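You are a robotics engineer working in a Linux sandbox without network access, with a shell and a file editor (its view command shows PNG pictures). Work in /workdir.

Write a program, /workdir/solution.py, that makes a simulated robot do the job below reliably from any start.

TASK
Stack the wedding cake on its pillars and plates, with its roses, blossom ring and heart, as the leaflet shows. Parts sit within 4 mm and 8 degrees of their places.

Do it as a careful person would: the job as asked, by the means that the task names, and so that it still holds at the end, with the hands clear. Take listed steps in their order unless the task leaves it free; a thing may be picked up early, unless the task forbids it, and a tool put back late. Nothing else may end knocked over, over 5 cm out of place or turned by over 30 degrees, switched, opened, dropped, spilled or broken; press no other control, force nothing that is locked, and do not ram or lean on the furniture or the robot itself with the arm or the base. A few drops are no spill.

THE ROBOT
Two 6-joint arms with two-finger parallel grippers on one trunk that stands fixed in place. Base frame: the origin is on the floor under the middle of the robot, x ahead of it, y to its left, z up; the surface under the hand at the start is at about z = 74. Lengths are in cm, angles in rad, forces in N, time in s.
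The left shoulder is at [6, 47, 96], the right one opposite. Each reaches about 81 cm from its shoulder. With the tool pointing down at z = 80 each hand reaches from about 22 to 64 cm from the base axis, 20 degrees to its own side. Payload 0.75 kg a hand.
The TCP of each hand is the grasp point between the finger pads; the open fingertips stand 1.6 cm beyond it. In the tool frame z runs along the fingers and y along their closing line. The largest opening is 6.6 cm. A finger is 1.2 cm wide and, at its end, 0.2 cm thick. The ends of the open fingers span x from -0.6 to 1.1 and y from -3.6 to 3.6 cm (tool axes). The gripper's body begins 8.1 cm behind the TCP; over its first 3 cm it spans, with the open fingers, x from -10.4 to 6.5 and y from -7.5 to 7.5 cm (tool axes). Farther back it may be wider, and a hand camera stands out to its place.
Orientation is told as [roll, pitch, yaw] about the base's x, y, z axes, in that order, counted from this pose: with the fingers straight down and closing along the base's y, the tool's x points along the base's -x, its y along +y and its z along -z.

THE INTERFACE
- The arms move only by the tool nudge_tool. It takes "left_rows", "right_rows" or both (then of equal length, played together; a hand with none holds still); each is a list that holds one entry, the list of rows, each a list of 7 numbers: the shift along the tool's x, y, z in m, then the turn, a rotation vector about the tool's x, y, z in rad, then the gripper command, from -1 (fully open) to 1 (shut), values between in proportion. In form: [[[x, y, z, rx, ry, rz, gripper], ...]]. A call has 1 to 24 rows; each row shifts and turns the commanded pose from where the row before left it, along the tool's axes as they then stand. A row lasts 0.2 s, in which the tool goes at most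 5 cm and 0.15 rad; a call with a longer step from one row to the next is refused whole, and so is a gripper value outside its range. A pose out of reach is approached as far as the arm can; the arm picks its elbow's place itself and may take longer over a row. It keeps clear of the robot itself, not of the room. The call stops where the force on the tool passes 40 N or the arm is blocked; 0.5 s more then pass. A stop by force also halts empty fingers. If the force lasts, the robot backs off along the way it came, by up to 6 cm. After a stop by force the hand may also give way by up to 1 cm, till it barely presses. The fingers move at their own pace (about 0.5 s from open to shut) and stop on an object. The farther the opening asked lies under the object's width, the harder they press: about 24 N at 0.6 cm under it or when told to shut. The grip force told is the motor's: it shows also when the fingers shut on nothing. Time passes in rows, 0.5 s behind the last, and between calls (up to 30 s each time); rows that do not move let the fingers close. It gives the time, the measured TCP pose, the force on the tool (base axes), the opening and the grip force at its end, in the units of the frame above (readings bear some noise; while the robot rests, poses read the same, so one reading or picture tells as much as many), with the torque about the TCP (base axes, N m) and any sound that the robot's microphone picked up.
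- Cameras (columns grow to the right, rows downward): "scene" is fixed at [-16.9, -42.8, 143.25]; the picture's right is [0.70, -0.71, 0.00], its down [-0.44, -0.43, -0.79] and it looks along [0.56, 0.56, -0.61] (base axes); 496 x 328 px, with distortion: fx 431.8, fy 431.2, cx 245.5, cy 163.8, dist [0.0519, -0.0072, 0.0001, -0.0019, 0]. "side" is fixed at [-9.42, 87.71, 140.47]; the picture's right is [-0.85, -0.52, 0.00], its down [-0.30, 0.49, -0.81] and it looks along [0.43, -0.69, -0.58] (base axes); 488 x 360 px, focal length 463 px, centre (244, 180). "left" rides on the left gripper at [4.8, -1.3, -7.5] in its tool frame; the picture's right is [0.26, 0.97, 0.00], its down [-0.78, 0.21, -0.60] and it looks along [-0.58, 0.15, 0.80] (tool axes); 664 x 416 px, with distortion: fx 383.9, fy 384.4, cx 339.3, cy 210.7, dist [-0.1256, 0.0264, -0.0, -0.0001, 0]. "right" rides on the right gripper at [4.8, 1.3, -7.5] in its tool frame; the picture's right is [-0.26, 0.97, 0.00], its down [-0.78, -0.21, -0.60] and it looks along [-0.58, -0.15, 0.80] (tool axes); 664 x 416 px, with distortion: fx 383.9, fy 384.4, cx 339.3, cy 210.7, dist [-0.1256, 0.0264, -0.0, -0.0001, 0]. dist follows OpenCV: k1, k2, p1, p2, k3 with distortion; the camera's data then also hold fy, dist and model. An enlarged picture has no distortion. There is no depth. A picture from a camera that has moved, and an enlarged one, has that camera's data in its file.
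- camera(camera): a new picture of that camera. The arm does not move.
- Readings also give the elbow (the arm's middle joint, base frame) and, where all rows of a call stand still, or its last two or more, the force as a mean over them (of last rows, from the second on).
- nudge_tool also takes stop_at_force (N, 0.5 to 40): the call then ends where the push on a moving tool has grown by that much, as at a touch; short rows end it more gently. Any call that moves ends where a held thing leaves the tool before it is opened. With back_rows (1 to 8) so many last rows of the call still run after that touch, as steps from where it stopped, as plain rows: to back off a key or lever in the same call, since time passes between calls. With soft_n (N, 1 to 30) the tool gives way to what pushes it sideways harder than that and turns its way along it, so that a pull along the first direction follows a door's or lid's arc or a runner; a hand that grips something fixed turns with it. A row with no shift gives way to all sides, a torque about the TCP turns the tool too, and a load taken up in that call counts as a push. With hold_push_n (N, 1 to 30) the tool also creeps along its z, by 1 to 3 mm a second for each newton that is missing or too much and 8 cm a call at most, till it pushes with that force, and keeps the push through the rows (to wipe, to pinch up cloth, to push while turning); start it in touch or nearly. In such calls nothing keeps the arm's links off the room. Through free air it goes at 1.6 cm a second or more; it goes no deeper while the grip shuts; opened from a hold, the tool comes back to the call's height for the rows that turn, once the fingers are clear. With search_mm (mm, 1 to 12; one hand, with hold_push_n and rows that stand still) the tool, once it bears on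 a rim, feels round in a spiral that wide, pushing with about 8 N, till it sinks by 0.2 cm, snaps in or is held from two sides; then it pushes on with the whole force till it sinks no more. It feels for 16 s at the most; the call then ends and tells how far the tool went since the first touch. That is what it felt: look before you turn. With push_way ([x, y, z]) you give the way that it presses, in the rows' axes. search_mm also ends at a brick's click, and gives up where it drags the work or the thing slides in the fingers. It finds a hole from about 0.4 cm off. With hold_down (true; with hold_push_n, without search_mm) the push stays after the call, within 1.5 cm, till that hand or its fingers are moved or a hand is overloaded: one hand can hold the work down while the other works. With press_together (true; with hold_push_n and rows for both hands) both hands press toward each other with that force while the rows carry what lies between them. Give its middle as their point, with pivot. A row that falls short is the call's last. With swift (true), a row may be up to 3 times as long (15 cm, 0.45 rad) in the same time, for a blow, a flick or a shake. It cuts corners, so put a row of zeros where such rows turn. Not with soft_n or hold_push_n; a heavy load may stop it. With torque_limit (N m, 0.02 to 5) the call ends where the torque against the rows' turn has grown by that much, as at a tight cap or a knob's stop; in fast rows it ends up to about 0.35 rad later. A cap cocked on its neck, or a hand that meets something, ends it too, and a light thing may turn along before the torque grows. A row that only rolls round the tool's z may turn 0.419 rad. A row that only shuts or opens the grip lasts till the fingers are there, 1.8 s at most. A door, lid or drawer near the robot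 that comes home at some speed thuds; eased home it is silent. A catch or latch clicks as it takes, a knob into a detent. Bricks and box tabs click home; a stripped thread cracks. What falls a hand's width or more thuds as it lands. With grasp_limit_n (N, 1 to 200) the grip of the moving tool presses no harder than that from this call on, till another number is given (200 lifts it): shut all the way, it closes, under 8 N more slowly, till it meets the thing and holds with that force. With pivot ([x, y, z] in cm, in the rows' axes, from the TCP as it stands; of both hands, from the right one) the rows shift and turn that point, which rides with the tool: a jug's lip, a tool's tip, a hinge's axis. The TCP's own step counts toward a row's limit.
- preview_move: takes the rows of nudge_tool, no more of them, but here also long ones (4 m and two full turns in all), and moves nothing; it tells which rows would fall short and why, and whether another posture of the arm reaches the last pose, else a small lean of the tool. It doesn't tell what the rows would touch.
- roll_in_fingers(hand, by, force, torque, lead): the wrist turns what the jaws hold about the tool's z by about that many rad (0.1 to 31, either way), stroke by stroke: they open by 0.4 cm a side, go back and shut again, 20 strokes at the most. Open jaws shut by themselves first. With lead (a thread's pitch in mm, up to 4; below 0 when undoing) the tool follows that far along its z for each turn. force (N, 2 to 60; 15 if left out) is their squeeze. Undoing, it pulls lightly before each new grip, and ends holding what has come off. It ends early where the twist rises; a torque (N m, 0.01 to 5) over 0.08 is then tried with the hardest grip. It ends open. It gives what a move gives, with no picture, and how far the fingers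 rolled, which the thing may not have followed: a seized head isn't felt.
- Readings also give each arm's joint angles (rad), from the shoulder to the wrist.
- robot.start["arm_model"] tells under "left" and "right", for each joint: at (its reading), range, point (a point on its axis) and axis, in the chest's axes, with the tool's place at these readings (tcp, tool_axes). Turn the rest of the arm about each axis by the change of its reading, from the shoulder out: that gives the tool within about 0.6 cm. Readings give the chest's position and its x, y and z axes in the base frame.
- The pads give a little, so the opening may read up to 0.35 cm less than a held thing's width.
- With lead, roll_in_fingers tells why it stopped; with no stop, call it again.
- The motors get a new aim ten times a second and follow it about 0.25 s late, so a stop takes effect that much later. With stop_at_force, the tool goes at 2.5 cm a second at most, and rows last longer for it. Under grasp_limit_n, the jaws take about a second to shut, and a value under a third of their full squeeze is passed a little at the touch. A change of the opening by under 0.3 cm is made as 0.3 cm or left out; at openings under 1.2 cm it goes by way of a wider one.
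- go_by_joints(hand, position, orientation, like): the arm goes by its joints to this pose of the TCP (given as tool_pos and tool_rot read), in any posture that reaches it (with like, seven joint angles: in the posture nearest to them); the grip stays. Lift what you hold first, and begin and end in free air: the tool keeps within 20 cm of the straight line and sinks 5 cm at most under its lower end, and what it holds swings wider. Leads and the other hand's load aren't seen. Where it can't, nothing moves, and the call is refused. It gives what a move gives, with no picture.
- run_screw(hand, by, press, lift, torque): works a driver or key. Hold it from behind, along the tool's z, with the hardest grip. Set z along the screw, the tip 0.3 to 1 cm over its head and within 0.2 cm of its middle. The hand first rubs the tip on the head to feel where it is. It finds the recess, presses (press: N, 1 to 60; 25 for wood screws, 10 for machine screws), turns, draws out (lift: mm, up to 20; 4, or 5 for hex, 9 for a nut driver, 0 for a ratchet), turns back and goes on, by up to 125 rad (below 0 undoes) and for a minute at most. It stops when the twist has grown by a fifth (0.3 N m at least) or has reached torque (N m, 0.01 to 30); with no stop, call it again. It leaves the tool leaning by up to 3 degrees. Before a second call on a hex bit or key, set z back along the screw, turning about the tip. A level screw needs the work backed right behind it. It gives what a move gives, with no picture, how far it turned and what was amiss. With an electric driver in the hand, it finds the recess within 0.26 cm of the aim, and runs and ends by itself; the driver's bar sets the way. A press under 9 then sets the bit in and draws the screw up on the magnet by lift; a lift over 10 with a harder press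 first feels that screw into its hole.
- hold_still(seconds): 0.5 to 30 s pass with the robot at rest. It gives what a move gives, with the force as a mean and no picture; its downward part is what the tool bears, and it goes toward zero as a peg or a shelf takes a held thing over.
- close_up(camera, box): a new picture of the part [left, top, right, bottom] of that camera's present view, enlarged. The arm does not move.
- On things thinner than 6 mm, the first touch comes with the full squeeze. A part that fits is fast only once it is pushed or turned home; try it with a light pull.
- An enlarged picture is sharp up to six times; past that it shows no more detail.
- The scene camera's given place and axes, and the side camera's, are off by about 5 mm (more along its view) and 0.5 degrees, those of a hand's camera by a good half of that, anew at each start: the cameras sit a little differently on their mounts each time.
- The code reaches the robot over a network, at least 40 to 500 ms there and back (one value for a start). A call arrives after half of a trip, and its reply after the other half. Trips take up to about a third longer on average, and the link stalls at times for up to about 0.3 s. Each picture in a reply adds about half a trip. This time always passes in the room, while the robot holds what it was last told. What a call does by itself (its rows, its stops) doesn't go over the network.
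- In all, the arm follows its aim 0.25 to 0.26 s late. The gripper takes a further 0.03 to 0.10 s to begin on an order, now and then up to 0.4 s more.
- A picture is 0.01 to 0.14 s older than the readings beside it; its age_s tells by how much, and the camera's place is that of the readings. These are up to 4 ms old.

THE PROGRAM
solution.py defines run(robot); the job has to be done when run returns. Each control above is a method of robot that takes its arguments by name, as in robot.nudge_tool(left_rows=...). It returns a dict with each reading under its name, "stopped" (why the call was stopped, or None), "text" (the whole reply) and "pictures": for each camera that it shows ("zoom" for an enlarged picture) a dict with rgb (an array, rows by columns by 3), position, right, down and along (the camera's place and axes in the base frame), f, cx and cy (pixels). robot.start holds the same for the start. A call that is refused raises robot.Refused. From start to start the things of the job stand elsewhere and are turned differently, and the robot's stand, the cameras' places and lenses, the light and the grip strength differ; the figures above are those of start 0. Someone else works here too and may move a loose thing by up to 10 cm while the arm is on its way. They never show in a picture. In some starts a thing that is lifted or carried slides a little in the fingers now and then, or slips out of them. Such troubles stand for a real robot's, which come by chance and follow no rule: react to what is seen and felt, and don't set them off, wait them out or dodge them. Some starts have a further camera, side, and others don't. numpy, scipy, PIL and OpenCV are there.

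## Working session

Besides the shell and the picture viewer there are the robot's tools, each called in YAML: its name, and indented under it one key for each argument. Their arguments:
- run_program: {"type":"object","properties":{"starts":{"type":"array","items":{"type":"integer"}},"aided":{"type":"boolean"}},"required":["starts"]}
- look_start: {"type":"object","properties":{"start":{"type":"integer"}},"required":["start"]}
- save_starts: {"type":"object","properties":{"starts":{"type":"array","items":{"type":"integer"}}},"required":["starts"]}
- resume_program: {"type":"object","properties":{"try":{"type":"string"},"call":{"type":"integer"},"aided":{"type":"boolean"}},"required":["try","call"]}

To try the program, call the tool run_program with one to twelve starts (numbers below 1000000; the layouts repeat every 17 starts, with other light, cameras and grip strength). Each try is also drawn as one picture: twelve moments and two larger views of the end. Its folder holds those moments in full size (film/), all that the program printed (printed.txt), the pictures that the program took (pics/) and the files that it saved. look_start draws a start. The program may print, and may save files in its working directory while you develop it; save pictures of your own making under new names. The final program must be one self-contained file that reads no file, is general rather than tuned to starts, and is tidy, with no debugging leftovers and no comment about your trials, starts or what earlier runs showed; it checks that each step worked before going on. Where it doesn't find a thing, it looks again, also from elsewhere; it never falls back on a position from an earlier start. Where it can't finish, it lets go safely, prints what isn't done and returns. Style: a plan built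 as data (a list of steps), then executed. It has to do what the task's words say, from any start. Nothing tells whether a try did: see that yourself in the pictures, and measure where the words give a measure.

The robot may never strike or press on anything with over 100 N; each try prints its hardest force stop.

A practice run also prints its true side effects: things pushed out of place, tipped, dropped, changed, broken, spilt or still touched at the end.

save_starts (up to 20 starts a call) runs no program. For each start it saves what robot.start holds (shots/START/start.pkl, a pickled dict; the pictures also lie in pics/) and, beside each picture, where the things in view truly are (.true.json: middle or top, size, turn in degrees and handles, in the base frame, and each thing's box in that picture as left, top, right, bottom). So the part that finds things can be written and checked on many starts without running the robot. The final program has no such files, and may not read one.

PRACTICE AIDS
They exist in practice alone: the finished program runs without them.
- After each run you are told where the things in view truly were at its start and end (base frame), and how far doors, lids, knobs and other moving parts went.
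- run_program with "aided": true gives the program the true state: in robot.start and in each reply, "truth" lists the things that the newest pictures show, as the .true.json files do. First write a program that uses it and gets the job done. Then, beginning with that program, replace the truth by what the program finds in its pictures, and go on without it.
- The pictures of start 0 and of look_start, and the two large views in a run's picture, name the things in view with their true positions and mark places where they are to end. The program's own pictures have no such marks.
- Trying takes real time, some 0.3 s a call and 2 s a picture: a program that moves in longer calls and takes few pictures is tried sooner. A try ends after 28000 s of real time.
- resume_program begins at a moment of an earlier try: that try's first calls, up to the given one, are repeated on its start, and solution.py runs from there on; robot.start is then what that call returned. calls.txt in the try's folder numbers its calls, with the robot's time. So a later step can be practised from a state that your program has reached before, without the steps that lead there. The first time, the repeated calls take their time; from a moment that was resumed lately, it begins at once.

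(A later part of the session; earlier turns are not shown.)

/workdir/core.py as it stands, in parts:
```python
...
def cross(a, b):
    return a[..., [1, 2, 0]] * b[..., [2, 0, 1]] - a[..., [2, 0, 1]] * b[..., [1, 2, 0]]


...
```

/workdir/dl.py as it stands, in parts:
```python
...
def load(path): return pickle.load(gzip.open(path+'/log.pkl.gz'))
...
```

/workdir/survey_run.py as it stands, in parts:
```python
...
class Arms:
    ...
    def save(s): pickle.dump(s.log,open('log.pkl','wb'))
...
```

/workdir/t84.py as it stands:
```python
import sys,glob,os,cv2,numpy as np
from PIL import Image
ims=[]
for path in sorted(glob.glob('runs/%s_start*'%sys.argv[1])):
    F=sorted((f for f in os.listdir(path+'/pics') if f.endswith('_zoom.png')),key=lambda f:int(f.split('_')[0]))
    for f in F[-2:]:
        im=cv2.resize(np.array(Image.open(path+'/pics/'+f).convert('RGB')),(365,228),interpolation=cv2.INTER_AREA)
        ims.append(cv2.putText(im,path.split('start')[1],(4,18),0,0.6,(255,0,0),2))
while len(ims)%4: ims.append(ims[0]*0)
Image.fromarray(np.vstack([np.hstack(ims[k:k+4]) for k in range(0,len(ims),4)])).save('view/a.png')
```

View /workdir/view/a.png

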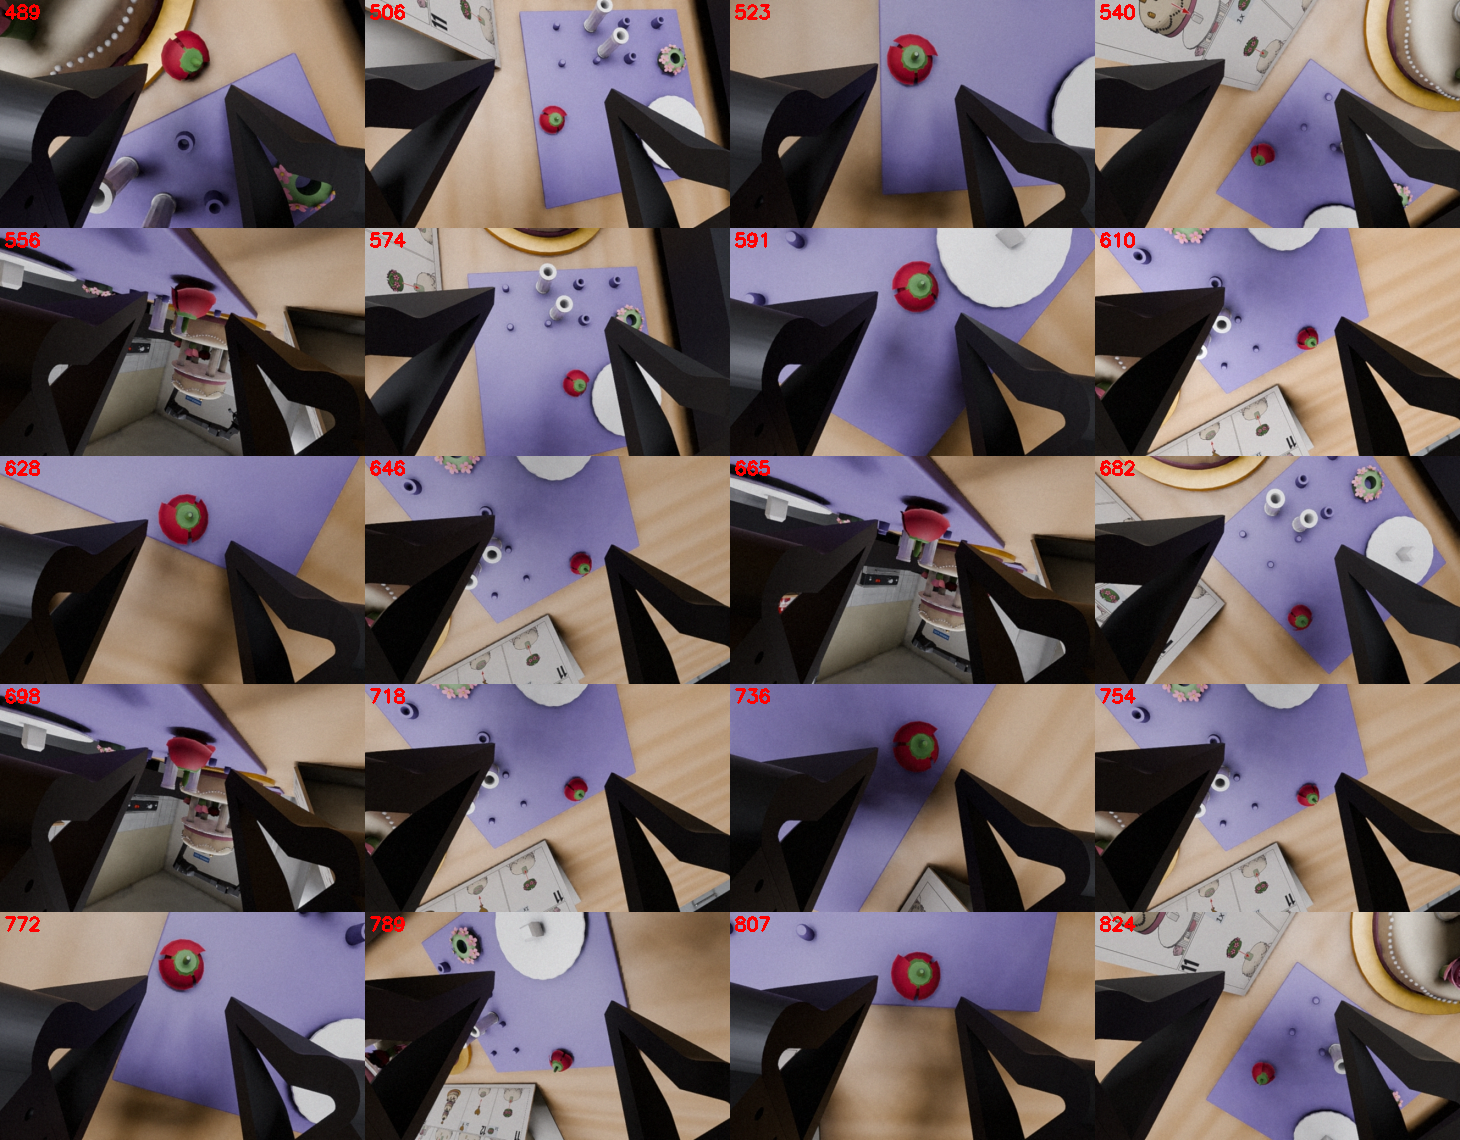

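```bash
cd /workdir && python t84.py 030; grep -n hold_still runs/030_*/calls.txt
```

```text
runs/030_start1047/calls.txt:397:397 896.7 s hold_still
runs/030_start1051/calls.txt:738:738 1619.2 s hold_still
```

View /workdir/view/a.png

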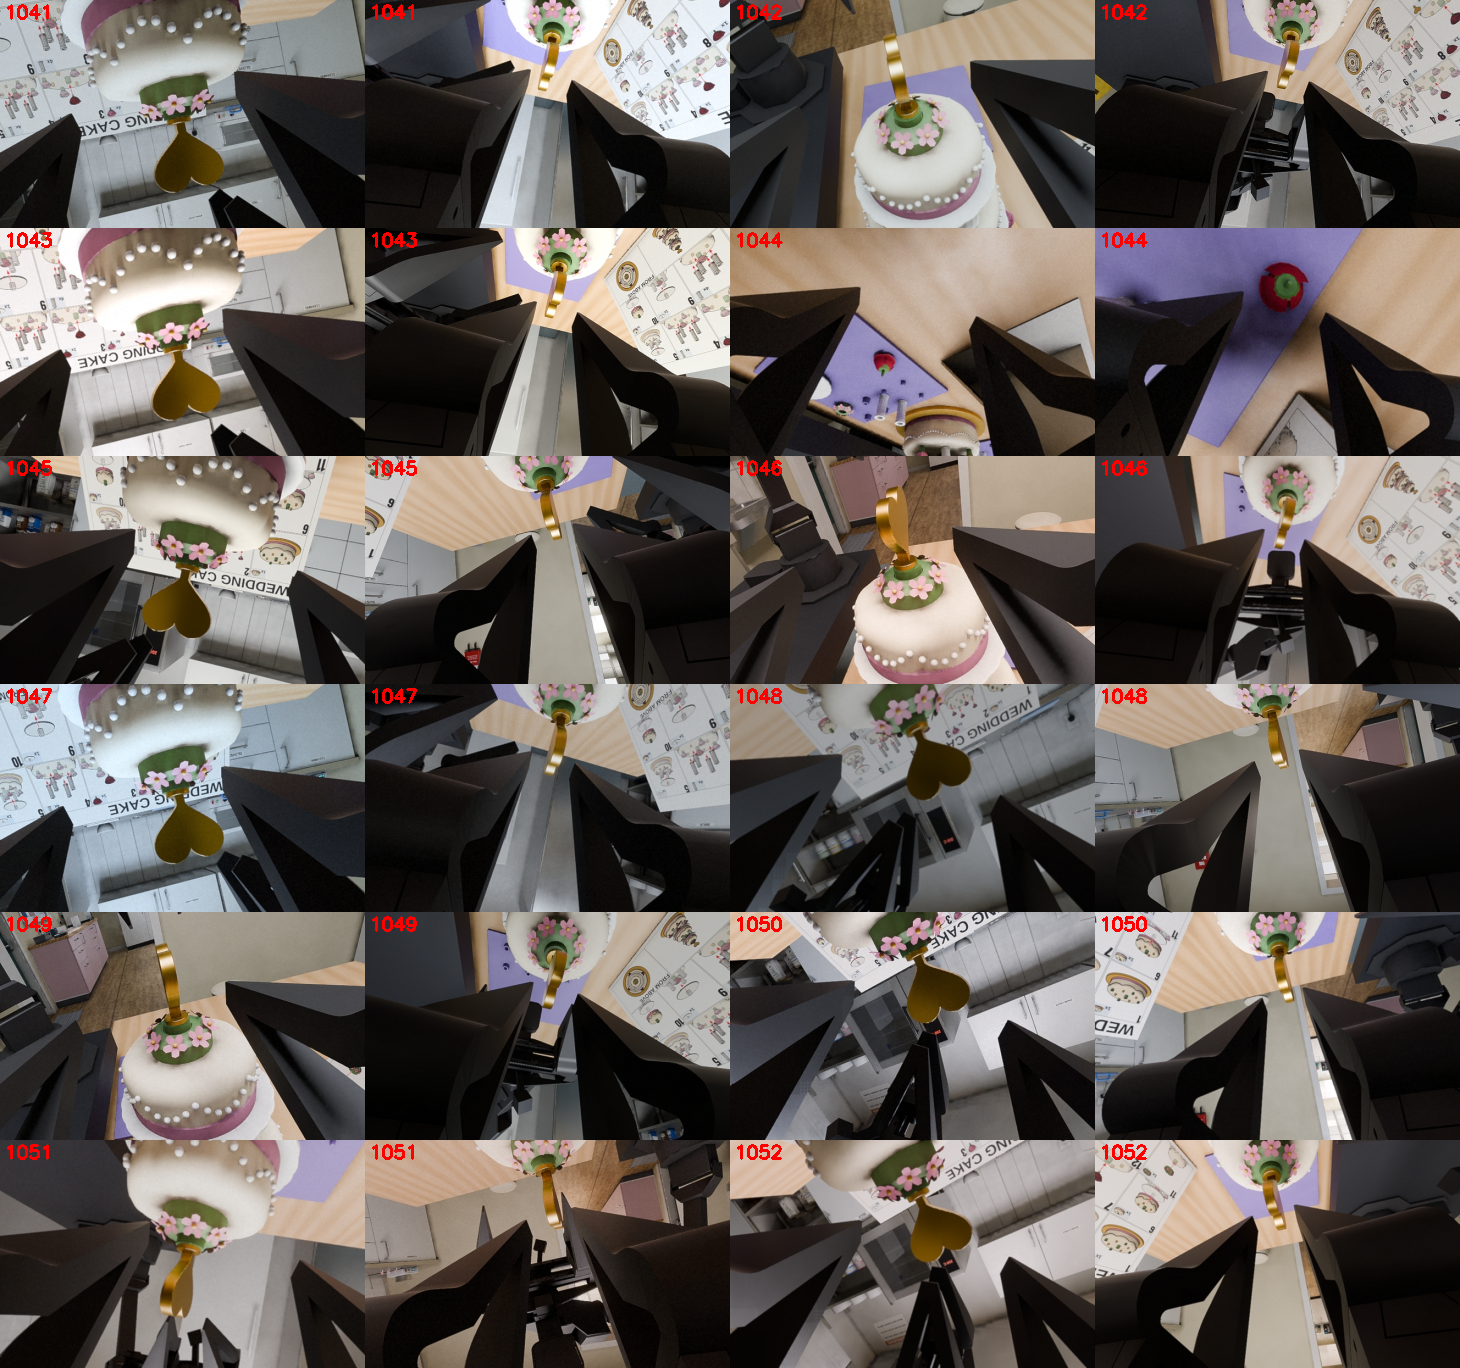

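View /workdir/runs/030_start1050/film.png

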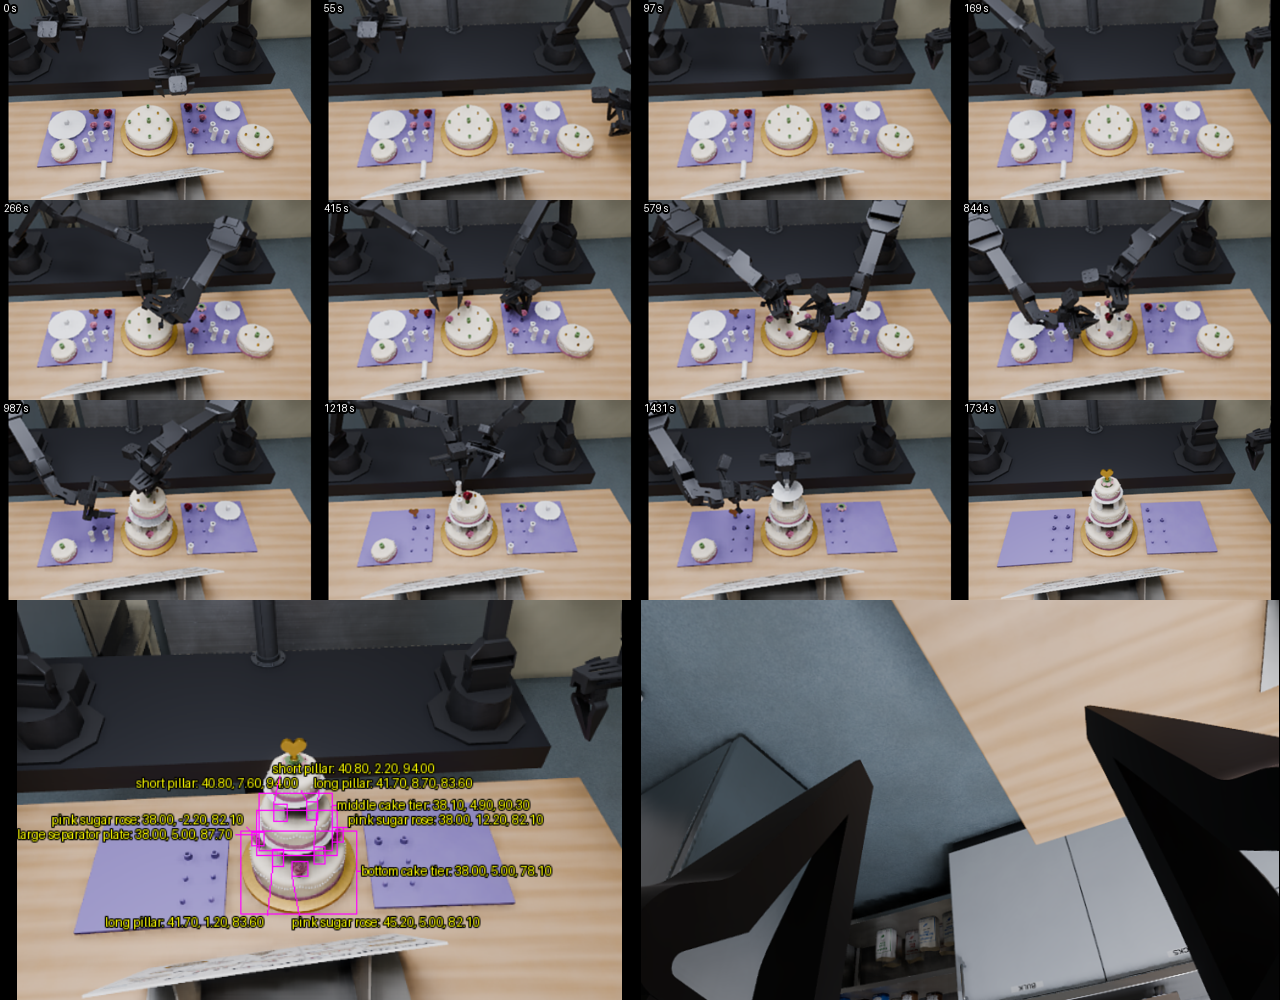

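```bash
cd /workdir && sed -n 1,72p src/c_shapes.py; sed -n 96,118p src/c_shapes.py; cat dev_rose.py; cat dev_job.py | head -70
```

```text
# ---------------------------------------------------------------- the parts, the room and the grippers

STEM = 1.14
PLATE_FEET, PLATE_FACE = 0.77, 1.06
HEIGHT = {"long": 6.2, "short": 4.6, "large": 3.4, "small": 3.4, "pink": 3.1, "red": 3.6, "ring": 1.3, "heart": 5.05,
          "bottom": 8.3, "middle": 6.4, "top": 5.8}
ICING = {"bottom": 6.51, "middle": 4.58, "top": 3.9}
CUPS, CUP_RIM = circle(7.23, 4), 7.7
PEGS = {"bottom": circle(5.25, 4, np.pi / 4), "middle": circle(3.85, 4, np.pi / 4)}
TRAY_HALF, TRAY_CUP_RIM = np.array([12.5, 13.0]), 0.8 + 1.2
TRAY_CUPS = {"left": np.array([[-8.3, -10.1], [-2.7, -10.1], [-2.7, -4.9]]),
             "right": np.array([[-8.3, 10.1], [-2.7, 10.1], [-2.7, 4.9], [-8.3, 4.9]])}
TRAY_PEGS = {hand: np.array([[x, -SIDE[hand] * y] for x in (2.5, 7.5) for y in (4.9, 10.1)]) for hand in HANDS}
LEAFLET_HALF = 22.2


def square(half):
    return oblong(-half, half, -half, half)


def peg(at, z, paint):
    return lathe([(0.42, z), (0.42, z + 0.65), (0.31, z + 0.94)], paint, at, 16, creases=[0])


def tier(kind, radius, base, ribbon, extras=(), marks=()):
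    top, count = ICING[kind], int(24 + 2 * radius)
    icing = [(radius, ribbon), (radius, top - 0.5), (radius - 0.04, top - 0.3), (radius - 0.15, top - 0.15),
             (radius - 0.3, top - 0.04), (radius - 0.5, top)]
    return Shape([lathe([(0.79, top), (0.79, HEIGHT[kind])], "green"),
                  lathe(icing, "white", count=count, weight=0.15, creases=[], step=0.6),
                  lathe([(radius + 0.25, base), (radius + 0.25, ribbon)], "pink", count=count, weight=0.3, step=0.6),
                  *(peg(at, top, "gold") for at in PEGS.get(kind, ())), *extras],
                 [mark(circle(0.38, 16), HEIGHT[kind], 1, "green"), *marks])


def pillar(length):
    return Shape([lathe([(0.99, 0), (0.99, 0.27)], "white", creases=[0]),
                  lathe([(0.99, length - 0.27), (0.99, length)], "white", creases=[1]),
                  lathe([(0.87, 0.27), (0.87, length - 0.27)], "white", creases=[], weight=0.5)],
                 [mark(circle(0.58, 16), 0, -1, "white"), mark(circle(0.58, 16), length, 1, "white")])


def plate(radius, feet):
    post = [ring_at(square(half), z) for half, z in ((0.71, PLATE_FACE), (0.71, 2.97), (0.51, 3.4))]
    return Shape([lathe([(radius, PLATE_FEET), (radius, PLATE_FACE)], "white", count=48, weight=0.3, step=0.5),
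                  Solid(post, "white"),
                  *(lathe([(0.19, 0), (0.42, 0.29), (0.42, PLATE_FEET)], "white", at, 16, creases=[]) for at in feet)])


def stem(paint):
    return lathe([(0.1, 0), (0.2, 0.32), (0.2, STEM)], paint, count=12, creases=[], weight=2, step=0.1)


def rose(paint, bloom):
    return Shape([stem("green"), lathe([(0.66, STEM), (0.66, STEM + 0.3)], "green", creases=[0]),
                  lathe(bloom, paint, creases=[], weight=0.2)])


def heart(paint):
    angles = np.linspace(-0.51, 2.55, 12)
    x, z = np.vstack([[0, 1.72], np.c_[0.89 + 1.07 * np.cos(angles), 4.01 + 1.07 * np.sin(angles)]]).T
    lobes = []
    for side in (1, -1):
        lobe = Solid([np.c_[side * x, np.full(len(x), side * y), z] for y in (0.29, -0.29)], paint, weight=0.6)
        lobe.edges = lobe.edges[side * lobe.edges[:, 0] > 0.1]
        lobes.append(lobe)
    return Shape([stem("gold"), lathe([(0.67, STEM), (0.67, STEM + 0.23)], "gold", creases=[]), *lobes])


def tray(hand):
    return Shape([block(*size, "dark", weight=0, step=100) for size in sizes])


TIER_HOLE = mark(square(0.74), 0, -1, "white", 3)
SHAPES = {
    "bottom": tier("bottom", 8.8, 1.0, 2.02,
                   [lathe([(11.2, 0), (11.2, 1.0)], "gold", count=48, weight=0.3, step=0.8),
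                    *(lathe([(0.67, ICING["bottom"]), (0.67, CUP_RIM)], "green", at) for at in CUPS)],
                   [mark(circle(0.39, 16) + at, CUP_RIM, 1, "green") for at in CUPS]),
    "middle": tier("middle", 5.97, 0, 1.09, marks=[TIER_HOLE]),
    "top": tier("top", 3.9, 0, 1.0, marks=[TIER_HOLE]),
    "long": pillar(HEIGHT["long"]),
    "short": pillar(HEIGHT["short"]),
    "large": plate(7.18, PEGS["bottom"]),
    "small": plate(5.15, PEGS["middle"]),
    "pink": rose("pink", [(0.68, 1.34), (1.09, 1.9), (1.33, 2.69), (0.7, 3.0)]),
    "red": rose("red", [(0.79, 1.34), (1.35, 2.07), (1.58, 2.98), (0.85, 3.5)]),
    "ring": Hoop([lathe([(1.88, 0), (1.88, 0.85)], "green", count=24, creases=[0], weight=0.5),
                  lathe([(1.95, 0.85), (1.95, 1.1), (1.1, HEIGHT["ring"] - 0.01)], "pink", weight=0)],
                 [mark(circle(1.05, 20), 0, -1, "dark"), mark(circle(0.86, 20), HEIGHT["ring"], 1, "dark", 2)], 0.76),
    "heart": heart("polished"),
    "left tray": tray("left"),
    "right tray": tray("right"),

# ---- rose strength test
_so=Arm.set_opening;FORCE=[15]
def so(s,o,force=200): _so(s,o,FORCE[0] if o==0 else force)
Arm.set_opening=so
def ex(J,plan):
    x,y=J.cake.place[:2];mode='squeeze' if y>12 else 'abuse15' if y<7 else 'abuse7'
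    n=0
    for step in (PLAN[0],)*4+(PLAN[1],):
        FORCE[0]={'squeeze':[17,19,21,200,200][n],'abuse15':15,'abuse7':7}[mode];n+=1
        h,way=J.choose(step);J.open_to(h.arm.other,WIDE_OPEN);P=h.part.place.copy();J.pick(h);arm=h.arm
        F=LOG[-1][2][arm.hand+'_gripper_force'];v=J.bring(h,step);J.line_up(h,step,v,0);w=arm.opening
        seat=J.seat(step,h.spot);down=seat[2,3]-carry(arm.tool(),h.part.place)[2];t=arm.tool()
        if mode=='squeeze': arm.glide(shifted(t,(down+0.5)*UP),step=0.25)
        else:
            side=unit(t[:3,1]*[1,1,0]);arm.glide(shifted(t,(down+0.4)*UP),step=0.25)
            arm.glide(shifted(t,(down-[0.5,0,0,0.3,0.3][n-1])*UP+[0,0.25,0.5,-0.3,0.3][n-1]*side),step=0.25)
        print(mode,step.kind,P.round(0),'F',F,'w',w,arm.opening,LOG[-1][2][arm.hand+'_force'])
        J.let_go(arm);h.part.seat=step,h.spot;h.part.pose=seat
Job.execute=ex


# ---- dev
import pickle,time,resource,traceback,copy,gzip
LOG=[];FITS=[];np.set_printoptions(precision=2,suppress=True,linewidth=200);NOTE=open('notes.txt','w')
def note(*a): print(len(LOG),*a,file=NOTE,flush=True)
def slim(r):
    r={a:b for a,b in r.items() if a!='text'}
    if r.get('pictures'): r['pictures']={c:{a:(b if a!='rgb' else b.shape) for a,b in p.items()} for c,p in r['pictures'].items()}
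    return r
class Rec:
    def __init__(s,robot): s._r=robot;s.start=robot.start;s.Refused=robot.Refused;LOG.append(('start',{},slim(robot.start)))
    def __getattr__(s,n):
        def f(**k):
            r=getattr(s._r,n)(**k);LOG.append((n,k,slim(r)))
            if r.get('stopped') or r.get('heard'): note('STOP',r.get('stopped'),r.get('heard'))
            return r
        return f
import sys,types
_m=sys.modules['core']=types.ModuleType('core')
for _c in(Thing,View,Slack,Posture,Calibration): _c.__module__='core';setattr(_m,_c.__name__,_c)
Thing.__getstate__=lambda s:{k:(v if k!='seat' or v is None else (v[0].name,v[1])) for k,v in s.__dict__.items() if k!='shape'}
View.__getstate__=lambda s:{k:v for k,v in s.__dict__.items() if k!='image'}
_vi=View.__init__
def vi(s,*a): _vi(s,*a);s.call=len(LOG)-1
View.__init__=vi
_fit=fit;WORK=[0]
def fit(views,things,scene=(),loose=(),**k):
    if WORK[0] and not k.get('steady'): FITS.append((len(LOG),pickle.dumps((views,things,scene,loose,k))))
    _fit(views,things,scene,loose,**k)
    if WORK[0] and not k.get('steady'): note('   fit#%d'%(len(FITS)-1),len(views),' '.join('%s %.2f/%d'%(t.kind[:3],t.score,t.seen) for t in things if t.seen>3 and(t is things[-1] or t.kind not in('long','short'))),'moved',things[-1].error()*[10,10,10,57,57,57],'slack',views[-1].postures[views[-1].hand].slack.twist*[10,10,10,57,57,57])
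def wrap(cls,name,before=None,after=None):
    g=getattr(cls,name)
    def f(s,*a,**k):
        if before: before(s,*a,**k)
        n=len(LOG);r=g(s,*a,**k)
        if after: after(s,r,len(LOG)-n,*a,**k)
        return r
    setattr(cls,name,f)
MM=[10,10,10,57,57,57]
wrap(Arm,'glide',after=lambda s,r,n,tool,**k:note('     glide',twist_between(s.tool(),tool)*MM))
wrap(Arm,'settle',after=lambda s,r,n,tool,p,*a,**k:note('     settle',n,(carry(s.tool(),p)-carry(tool,p))*10))
wrap(Arm,'set_opening',after=lambda s,r,n,o,*a:o==0 and note('  shut',round(s.opening,2)))
wrap(Job,'pick',before=lambda s,h:note('PICK',h.part.kind,h.arm.hand,h.part.place,'lean %.0f'%np.degrees(lean_of(h.part.pose)),'tilt %.0f'%np.degrees(np.arccos(min(1,-h.grasp[2,2]))),'up'*bool(h.grasp[2,0]>0.01),'spot',h.spot,'gap',h.gap))
wrap(Job,'observe',after=lambda s,r,n,h,st,*a:note('   observe %.2f'%h.part.score,twist_between(r[1],h.arm.tool()@h.part.pose)*MM))
def _rg(s,v,p): s._p=p.pose
wrap(Job,'regain',before=_rg,after=lambda s,r,n,v,p:note('  regain %.2f'%p.score,'slid',(carry(p.pose@inverse(s._p),PAD)-PAD)*10,twist_between(s._p,p.pose)[3:]*57))
wrap(Job,'line_up',after=lambda s,r,n,*a:r or note('  NOT LINED UP'))
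wrap(Job,'lower',after=lambda s,r,n,*a:r or note('  JAM'))
def _rc(s,st,l):
    note('TROUBLE',l,*((l.place,'held' if l.part.holder else '') if isinstance(l,Lost) else ()),[f.name for f in traceback.extract_tb(l.__traceback__) if f.name!='f']);print('TROUBLE',len(LOG),str(l)[:60]);dump(s);isinstance(l,Trouble) or note(''.join(traceback.format_exception(l)))
wrap(Job,'recover',before=_rc,after=lambda s,r,n,st,l:note('FOUND',[(t.kind,t.place,round(lean_of(t.pose)*57)) for t in s.things[-2:]],'missing',s.missing()))
wrap(Job,'forget_all',before=lambda s:len(LOG)>1 and (note('RESURVEY',sys.exc_info()[1]),print('RESURVEY',sys.exc_info()[1])))
wrap(Job,'find_stack',before=lambda s,a:note('STACK MOVED?',s.cake.place),after=lambda s,r,n,a:note('STACK AT',s.cake.place,yaw_of(s.cake.pose)*57))
wrap(Job,'look_everywhere',before=lambda s:note('EVERYWHERE'))
wrap(Job,'back_out',after=lambda s,r,n,a:n and note('BACKED OUT',a.hand))
wrap(Job,'set_down',before=lambda s,a:note('SET DOWN'))
def _sv(J,r,n):
    WORK[0]=1;note('SURVEY missing',J.missing(),J.cake.place,yaw_of(J.cake.pose)*57,'edge',J.edge);pickle.dump((J.things,{h:(a.calibration,a.balance) for h,a in J.arms.items()}),open('survey.pkl','wb'))
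wrap(Job,'survey',after=_sv)
JOB=[];wrap(Job,'__init__',after=lambda s,*a:JOB.append(s))
wrap(Job,'sits',after=lambda s,r,n,st,sp,p:note('  CHECK',r,'%.2f'%p.score,twist_between(s.seat(st,sp,p.pose),p.pose)*MM))
wrap(Job,'look_afar',before=lambda s:s.missing() and note('AFAR'))
wrap(Job,'look_on_cake',before=lambda s,st:note('ON CAKE'))
def dump(J):
    pickle.dump((LOG,FITS),gzip.open('log.pkl.gz','wb',1))
_run=run
def run(robot):
    t=time.time()
    try: _run(Rec(robot))
```

```bash
cd /workdir && sed -n '/^def turns/,$p' src/g_find.py | head -220; grep -n -A8 "^def turns\|^def tool_turn\|^def lean_of\|^def pointing" src/a_frames.py
```

```text
def turns(tilts, count, span=2 * np.pi, first=0.0, spin=0.0):
    return [about(2, first + span * k / count) @ about(1, np.radians(tilt)) @ about(2, spin)
            for tilt in tilts for k in range(count)]


UPRIGHT, ASKEW = [np.eye(3)], turns([0], 13, 0.65, -0.3)
PILLAR_RESTS = [UPRIGHT, turns([90], 18, np.pi), turns([78, 66], 24), turns([52, 35], 16)]
ROSE_RESTS = [UPRIGHT, turns([56], 16), turns([110], 12), turns([180], 1)]
RESTS = {"long": PILLAR_RESTS, "short": PILLAR_RESTS, "pink": ROSE_RESTS, "red": ROSE_RESTS,
         "ring": [UPRIGHT, turns([25, 45], 10)], "heart": [turns([0], 16, np.pi), turns([95], 24, spin=np.pi / 2)],
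         "middle": [UPRIGHT], "top": [UPRIGHT], "large": [UPRIGHT], "small": [UPRIGHT],
         "bottom": [UPRIGHT],
         "left tray": [ASKEW], "right tray": [ASKEW], "leaflet": [ASKEW]}
LARGE, SMALL = ("middle", "top", "large", "small"), ("ring", "red", "pink", "heart", "long", "short")
TRAYS, PLAIN_EDGES = ("left tray", "right tray"), ("bottom", *LARGE, "long", "short")
PARTS = (*LARGE, "ring", "heart", *["red"] * 2, *["pink", "long", "short"] * 4)
USUAL = {  # the edge score and the colour merit of a true find, and how far the edges are trusted
    "middle": (0.68, 0.45, 0.8), "top": (0.58, 0.5, 0.8), "large": (0.58, 0.4, 0.8), "small": (0.6, 0.4, 0.8),
    "ring": (0.6, 0.4, 0.7), "red": (0.25, 0.36, 0.4), "pink": (0.22, 0.38, 0.4), "heart": (0.5, 0.16, 0.95),
    "long": (0.6, 0.4, 0.85), "short": (0.62, 0.4, 0.85)}
PLAIN_COLOUR = {"ring": lathe([(1.45, 1.25), (1.45, 1.45)], "green"), "heart": heart("gold"),
                **{kind: Shape([SHAPES[kind].solids[0],
                                lathe([(radius, ICING[kind] - 0.3), (radius, ICING[kind] - 0.1)], "white", step=0.6)])
                   for kind, radius in (("middle", 5.7), ("top", 3.7))}}


def template(kind, turn, top):
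    """Points just inside and just outside the sides of a shape that is turned so, their paints and weights.

    They are counted from the shape's lowest point, which is given too.
    """
    shape = SHAPES[kind]
    edges, corners = PLAIN_COLOUR.get(kind, shape).edges, shape.corners @ turn.T
    foot = corners[corners[:, 2] < corners[:, 2].min() + 0.05].mean(0)
    points, outward = edges[:, :3] @ turn.T - foot, unit(edges[:, 6:9] + edges[:, 9:12]) @ turn.T * [1, 1, 0]
    keep = np.flatnonzero((np.linalg.norm(outward, axis=1) > 0.6) & (points[:, 2] < top))
    keep = keep[np.unique(np.c_[np.round(points[keep] / (0.3 + 0.1 * shape.radius)), edges[keep, 13]],
                          axis=0, return_index=True)[1]]
    points, outward, paints = points[keep], unit(outward[keep]), edges[keep, 13].astype(int)
    weights = np.bincount(paints)[paints] ** -0.4
    depth = np.where(np.bincount(paints)[paints] > len(paints) / 3, 0.45, 0.25)[:, None]
    return points - depth * outward, points + 0.6 * outward, paints, weights / weights.sum(), foot


def proposals(volume, kind, floor, count):
    """The likeliest resting poses of this kind of thing, each with its merit."""
    shape, found = SHAPES[kind], []
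    stride = 1 if shape.radius < 9 else 2
    x, y = np.meshgrid(*(volume.low[k] + volume.cell * np.arange(0, volume.size[k], stride) for k in (0, 1)))
    ground = np.c_[x.ravel(), y.ravel(), floor(np.c_[x.ravel(), y.ravel()])]
    ground = ground[ground[:, 2] < TABLE + ICING["bottom"]]
    for family in RESTS[kind]:
        merits, poses = [], []
        for turn in family:
            inner, outer, paints, weights, foot = template(kind, turn, volume.size[2] * volume.cell)
            main = np.flatnonzero(paints == np.bincount(paints).argmax())
            feet = ground
            for probe in np.array_split(main[np.linspace(0, len(main) - 1, 7).astype(int)], [2]) if stride == 1 else ():
                feet = feet[volume.at(feet[:, None] + inner[probe], paints[probe]).mean(1) > 0.22]
            merits.append((volume.at(feet[:, None] + inner, paints) - 0.8 * volume.at(feet[:, None] + outer, paints))
                          @ weights)
            best = np.argsort(-merits[-1])[:60 * count]
            merits[-1] = merits[-1][best]
            poses.append(frame(feet[best] - foot, turn))
        merits, poses = np.concatenate(merits), np.concatenate(poses)
        middles = carry(poses, shape.centre)
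        for _ in range(count):
            if len(merits) and merits.max() > 0.06:
                best = merits.argmax()
                found.append((merits[best], poses[best]))
                merits[np.linalg.norm(middles - middles[best], axis=1) < 0.5 * shape.radius] = 0
    return found


def floor_under(things):
    """A function that gives the height of the table, or of the tray or cake on it, at level places."""
    def floor(places):
        heights = np.full(len(places), TABLE)
        for thing in things:
            local = carry(inverse(thing.pose), np.c_[places, np.zeros(len(places))])[:, :2]
            if "tray" in thing.kind:
                heights[(abs(local) < TRAY_HALF).all(1)] = TRAY_TOP
            elif thing.kind == "bottom":
                for radius, top in ((11.2, 1.0), (8.8, ICING["bottom"])):
                    heights[np.linalg.norm(local, axis=1) < radius] = TABLE + top
        return heights

    return floor


def table_edge(views, things):
    """How near to the robot the views show the table's wood to reach, in front of the trays."""
    start = min(thing.place[0] for thing in things if thing.kind in TRAYS) - TRAY_HALF[0]
    x, y = np.meshgrid(start - np.arange(1, 11), things[0].place[1] + np.arange(-30, 31, 2))
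    points, wood, seen = ring_at(np.c_[x.ravel(), y.ravel()], TABLE), 0, 0
    for view in views:
        pixels, depth = view.project(points)
        shown = view.inside(pixels, depth) & ~view.hidden(points, [*things, Thing("stand", frame())])
        hue, tint = hue_and_tint(sample(view.image, pixels))
        wood += (shown & (abs(hue + 40) < 22) & (tint > 0.2)).reshape(x.shape).sum(0)
        seen += shown.reshape(x.shape).sum(0)
    return start - np.r_[wood > 0.85 * seen + 3, False].argmin()


def views_of(thing, views, scene, count):
    """The views that show most of a thing."""
    shown = np.array([(line.weights * line.scale).sum() for line in (view.outline(thing, scene) for view in views)])
    return [views[k] for k in np.argsort(-shown)[:count] if shown[k] > 0]


def resting(thing, floor):
    """Sets what is expected of a thing that rests about where it was seen: level on the floor, if it nearly is."""
    x, y, z = thing.place
    height = floor(thing.place[None, :2])[0]
    if lean_of(thing.pose) < 0.06 and abs(z - height) < 0.35:
        return thing.expect(spread([0.6, 0.6, 0.04], [0.01, 0.01, 0.3]), standing([x, y, height], yaw_of(thing.pose)))
    return thing.expect(spread([0.6, 0.6, 0.4], 0.2))


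def overlap(one, two):
    """How deep two things reach into each other."""
    between = np.linalg.norm(one.middle - two.middle)
    if between > one.shape.radius + two.shape.radius:
        return 0.0
    depths = [-a.shape.distance(carry(inverse(a.pose) @ b.pose, np.vstack([b.shape.skin, b.shape.centres])), 0.1).min()
              for a, b in ((one, two), (two, one))]
    return max(2.2 - between, *depths)


def turn_to_fit(views, thing, scene, count):
    """Tries a thing with a square pattern at so many turns about its axis, and keeps the one that fits best."""
    guesses = thing.pose @ standing((0, 0, 0), wrapped(np.arange(count) * np.pi / 2 / count, np.pi / 2))
    fit_from(guesses, views, thing, scene, spread(0.3, 0.1), reach=(0.4, 0.2, 0.12))


def candidates(volume, views, known, kind, count):
    """Things of this kind where the colours suggest them, fitted to the pictures' edges."""
    found = []
    for merit, pose in proposals(volume, kind, floor_under(known), count):
        level = lean_of(pose) < 0.01 and kind not in LARGE
        thing = Thing(kind, pose).expect(spread([0.6, 0.6, 0.15], [0.02, 0.02, 0.3]) if level else spread(0.5, 0.15))
        if any(overlap(thing, other) > 0.9 for other in known):
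            continue
        some = views_of(thing, views, known, 8)
        if len(some) > 1:
            fit(some, [thing], known, [thing], reach=(0.5, 0.3, 0.2, 0.12) if kind in SMALL else (0.9, 0.5, 0.3), steady=True)
            if kind not in SMALL and thing.score > 0.15:
                turn_to_fit(some, thing, known, 1 if kind == "top" else 7)
            thing.merit = merit * min(len(some) / 5, 1)
            found.append(thing)
    return [thing for thing in found if all(overlap(thing, other) < 0.6 for other in known if other.kind in LARGE)]


def edge_proposals(views, scene, kind, spots, count):
    """The resting poses around these spots in which a part's outline best meets the edges in one of the views."""
    shape, found = SHAPES[kind], []
    for view, spot, turn in itertools.product(views, spots, thinned(np.vstack(RESTS[kind][:3]), 44)):
        thing = Thing(kind, frame(spot - [*turn[:2] @ shape.centre, (shape.corners @ turn[2]).min()], turn))
        line = view.outline(thing, scene)
        if len(line.weights) > 8:
            ray, middle = view.rays(view.project(thing.middle)[0] + view.slide(line, 3.0)), thing.middle - view.eye
            thing.pose = shifted(thing.pose, ray * middle[2] / ray[2] - middle)
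            fit([view], [thing], scene, [thing.expect(spread([0.3, 0.3, 0.05], 0.1))], reach=(0.25, 0.12), steady=True)
            found.append(thing)
    found.sort(key=lambda thing: -thing.score * np.sqrt(thing.seen))
    free = (thing.pose for thing in found if all(overlap(thing, other) < 0.9 for other in scene))
    return list(itertools.islice(free, count))


def likeness(thing):
    """About 1 for a thing whose edges and colours are there, and less for one that only seems so."""
    score, merit, trust = USUAL[thing.kind]
    return (thing.score / score) ** trust * min(thing.merit / merit, 1.2) ** (1.1 - trust)


def shows(views, part, scene):
    """Whether a part that has just been fitted to these views is really there."""
    score, merit, trust = USUAL[part.kind]
    return part.score > (0.3 + 0.4 * trust) * score and colour_share(views, part, scene) > min(merit, 0.38)


def find_parts(views, known, wanted, box, least):
    """Finds what it can of the wanted kinds of parts in a box, the large ones first; and the near misses."""
    found, doubtful, wanted = [], [], list(wanted)
    for kinds, extra, needed in ((LARGE, 2, 0.8), (LARGE, 4, least), (SMALL, 2, 0.85), (SMALL, 5, least)):
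        kinds, scene = [kind for kind in kinds if kind in wanted], known + found
        if kinds:
            volume = Volume(views, *box, 0.3, [thing for thing in scene if "tray" not in thing.kind])
            pool = [t for kind in kinds for t in candidates(volume, views, scene, kind, wanted.count(kind) + extra)]
            for thing in sorted(pool, key=likeness, reverse=True):
                if thing.kind in wanted and all(overlap(thing, other) < 0.6 for other in found):
                    if likeness(thing) > needed:
                        found.append(thing)
                        wanted.remove(thing.kind)
                    elif likeness(thing) > 0.35 and all(overlap(thing, other) < 0.3 for other in doubtful):
                        doubtful.append(thing)
    return found, [thing for thing in doubtful if thing.kind in wanted][:len(wanted) + 1]
58:def pointing(place, axis):
59-    """A frame whose z runs along the axis and whose y is level."""
60-    axis = unit(np.asarray(axis, float))
61-    return frame(place, about(2, np.arctan2(axis[1], axis[0])) @ about(1, np.arccos(np.clip(axis[2], -1, 1))))
62-
63-
64-def inverse(pose):
65-    back = np.swapaxes(pose[..., :3, :3], -1, -2)
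66-    return frame(-(back @ pose[..., :3, 3:])[..., 0], back)
--
99:def lean_of(pose):
100-    return np.arccos(np.clip(pose[2, 2], -1, 1))
101-
102-
103-def wrapped(angle, period=2 * np.pi):
104-    return (angle + period / 2) % period - period / 2
105-
106-
107-def circle(radius, count, phase=0.0):
--
156:def tool_turn(heading, tilt, roll=0.0):
157-    """Fingers tilted from straight down toward the heading; at roll 0 the camera is underneath."""
158-    return about(2, heading) @ about(1, -np.asarray(tilt)) @ FINGERS_DOWN @ about(2, roll)
159-
160-
161-def read_pose(reply, hand):
162-    return frame(reply[hand + "_tool_pos"],
163-                 Rotation.from_euler("xyz", reply[hand + "_tool_rot"]).as_matrix() @ FINGERS_DOWN)
164-
```

```bash
cd /workdir && grep -h "PICK \(pink\|red\)" runs/*/notes.txt | awk '{for(i=1;i<=NF;i++) if($i=="lean" && $(i+1)>12) print $3,$(i+1)}' | sort -k1,1 -k2,2n | tr '\n' ';'; echo; grep -H "PICK \(pink\|red\).*lean \(7[5-9]\|[89][0-9]\|1[0-9][0-9]\) " runs/*/notes.txt | head -20; sed -n 70,100p dev_job.py; cat dev_inj.py | head -60; grep -n "^PAD" src/*.py
```

```text
pink 52;pink 52;pink 54;pink 54;pink 54;pink 54;pink 54;pink 54;pink 54;pink 54;pink 54;pink 55;pink 55;pink 55;pink 56;pink 56;pink 56;pink 56;pink 57;pink 57;pink 59;pink 60;pink 61;pink 63;pink 89;
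runs/028_start97/notes.txt:183 PICK pink left [31.73 36.3  76.23] lean 89 tilt 54 up spot 3 gap 1.6
    try: _run(Rec(robot))
    except Exception as e: print(traceback.format_exc()[-500:]);note('EXC',traceback.format_exc())
    finally:
        J=JOB[-1];dump(J);print('stacked',len(J.stacked())-1,round(time.time()-t),'s cpu',round(time.process_time()),'MB',resource.getrusage(0).ru_maxrss//1000,'pics',[n for n,_,_ in LOG].count('close_up'))

# ---- injected tests
CASES={(37.0,14.85):'pink',(37.83,15.04):None,(36.61,5.15):'long',(34.75,10.55):'short',(33,9.86):'ring',(32.91,19.84):'shift',(34.97,0.45):'heart',(38.98,11.87):'red'}
DONE=set()
def case(J): return CASES[min(CASES,key=lambda c:np.linalg.norm(np.array(c)-C0[0][:2]))]
C0=[];wrap(Job,'survey',after=lambda J,r,n:(C0.append(J.cake.place.copy()),note('CASE',case(J))))
def _drop(J,h,step,views,aim):
    if case(J)==step.kind and 'drop' not in DONE:
        DONE.add('drop');arm=h.arm;seat=J.seat(step,h.spot)[:3,3];inw=(J.support(step).place-seat)*[1,1,0]
        off={'pink':3.3*unit(inw),'long':2.0*about(2,np.pi)@unit(inw),'short':1.4*about(2,1.3)@unit(inw)}.get(step.kind,np.array([0,2.4*SIDE[arm.hand],0]))
        arm.glide(shifted(arm.tool(),off));part,arm.held=arm.held,None;arm.set_opening(arm.opening+1.5);note('INJECT drop');raise Lost(part,carry(arm.tool(),PAD))
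wrap(Job,'line_up',before=_drop)
def _chk(J,step,spot,part,views):
    if case(J) in(None,'pink','shift') and step.name not in DONE: DONE.add(step.name);note('INJECT doubt');raise Lost(part,part.place)
wrap(Job,'check',before=_chk)
def _shift(J,h):
    if case(J)=='shift' and h.part.kind in('red','large') and h.part.kind not in DONE:
        DONE.add(h.part.kind);note('INJECT shift')
        for t in J.stacked(): t.pose=shifted(t.pose,[5,-2,0] if h.part.kind=='red' else [2,6,0])
wrap(Job,'pick',before=_shift)
src/a_frames.py:23:PAD = np.array([0.3, 0.0, 1.2])
```

```bash
cd /workdir && python - <<'E'
import os,json,cv2,numpy as np
from PIL import Image
path='runs/030_start1044';C=[l.split() for l in open(path+'/calls.txt')];cu=[int(c[0]) for c in C if c[3]=='close_up']
F=sorted((f for f in os.listdir(path+'/pics') if f.endswith('_zoom.png')),key=lambda f:int(f.split('_')[0]));ims=[]
# rose crops, turned so that world-up is up
for k,f in zip(cu,F):
    if k>=540 and (k<575 or k>930 or k in(665,698)):
        im=np.array(Image.open(path+'/pics/'+f).convert('RGB'));j=json.load(open(path+'/pics/'+f[:-4]+'.json'))
        r,g,b=[im[...,i].astype(int) for i in range(3)];m=((r>2.2*g+5)&(r>1.7*b)&(r>50)).astype(np.uint8)
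        n,lab,st,ce=cv2.connectedComponentsWithStats(m)
        if n<2: continue
        i=1+st[1:,4].argmax();c=ce[i];R,D,A=(np.array(j[x]) for x in('right','down','along'))
        ff=j.get('f') or j.get('fx');ray=A+R*(c[0]-j['cx'])/ff+D*(c[1]-j['cy'])/ff;ray/=np.linalg.norm(ray)
        rr=np.cross(ray,[0,0,1]);rr/=np.linalg.norm(rr);dd=np.cross(ray,rr)
        dist=(j['position'][2]-76)/max(-ray[2],0.12);dist=np.clip(dist,13,30);s=3.2/dist
        u,v=np.meshgrid(np.linspace(-s,s,240),np.linspace(-s,s,240));P=ray+u[...,None]*rr+v[...,None]*dd
        o=cv2.remap(im,np.float32(P@R/(P@A)*ff+j['cx']),np.float32(P@D/(P@A)*ff+j['cy']),cv2.INTER_CUBIC)
        o=(255*(o/255)**0.7).astype(np.uint8)
        ims.append(cv2.putText(o,'%d el%d az%d'%(k,np.degrees(np.arcsin(-ray[2])),np.degrees(np.arctan2(ray[1],ray[0]))),(4,18),0,0.55,(255,255,0),2))
ims=ims[:24]
while len(ims)%6: ims.append(ims[0]*0)
Image.fromarray(np.vstack([np.hstack(ims[k:k+6]) for k in range(0,len(ims),6)])).save('view/a.png')
E
```

```text
(no output)
```

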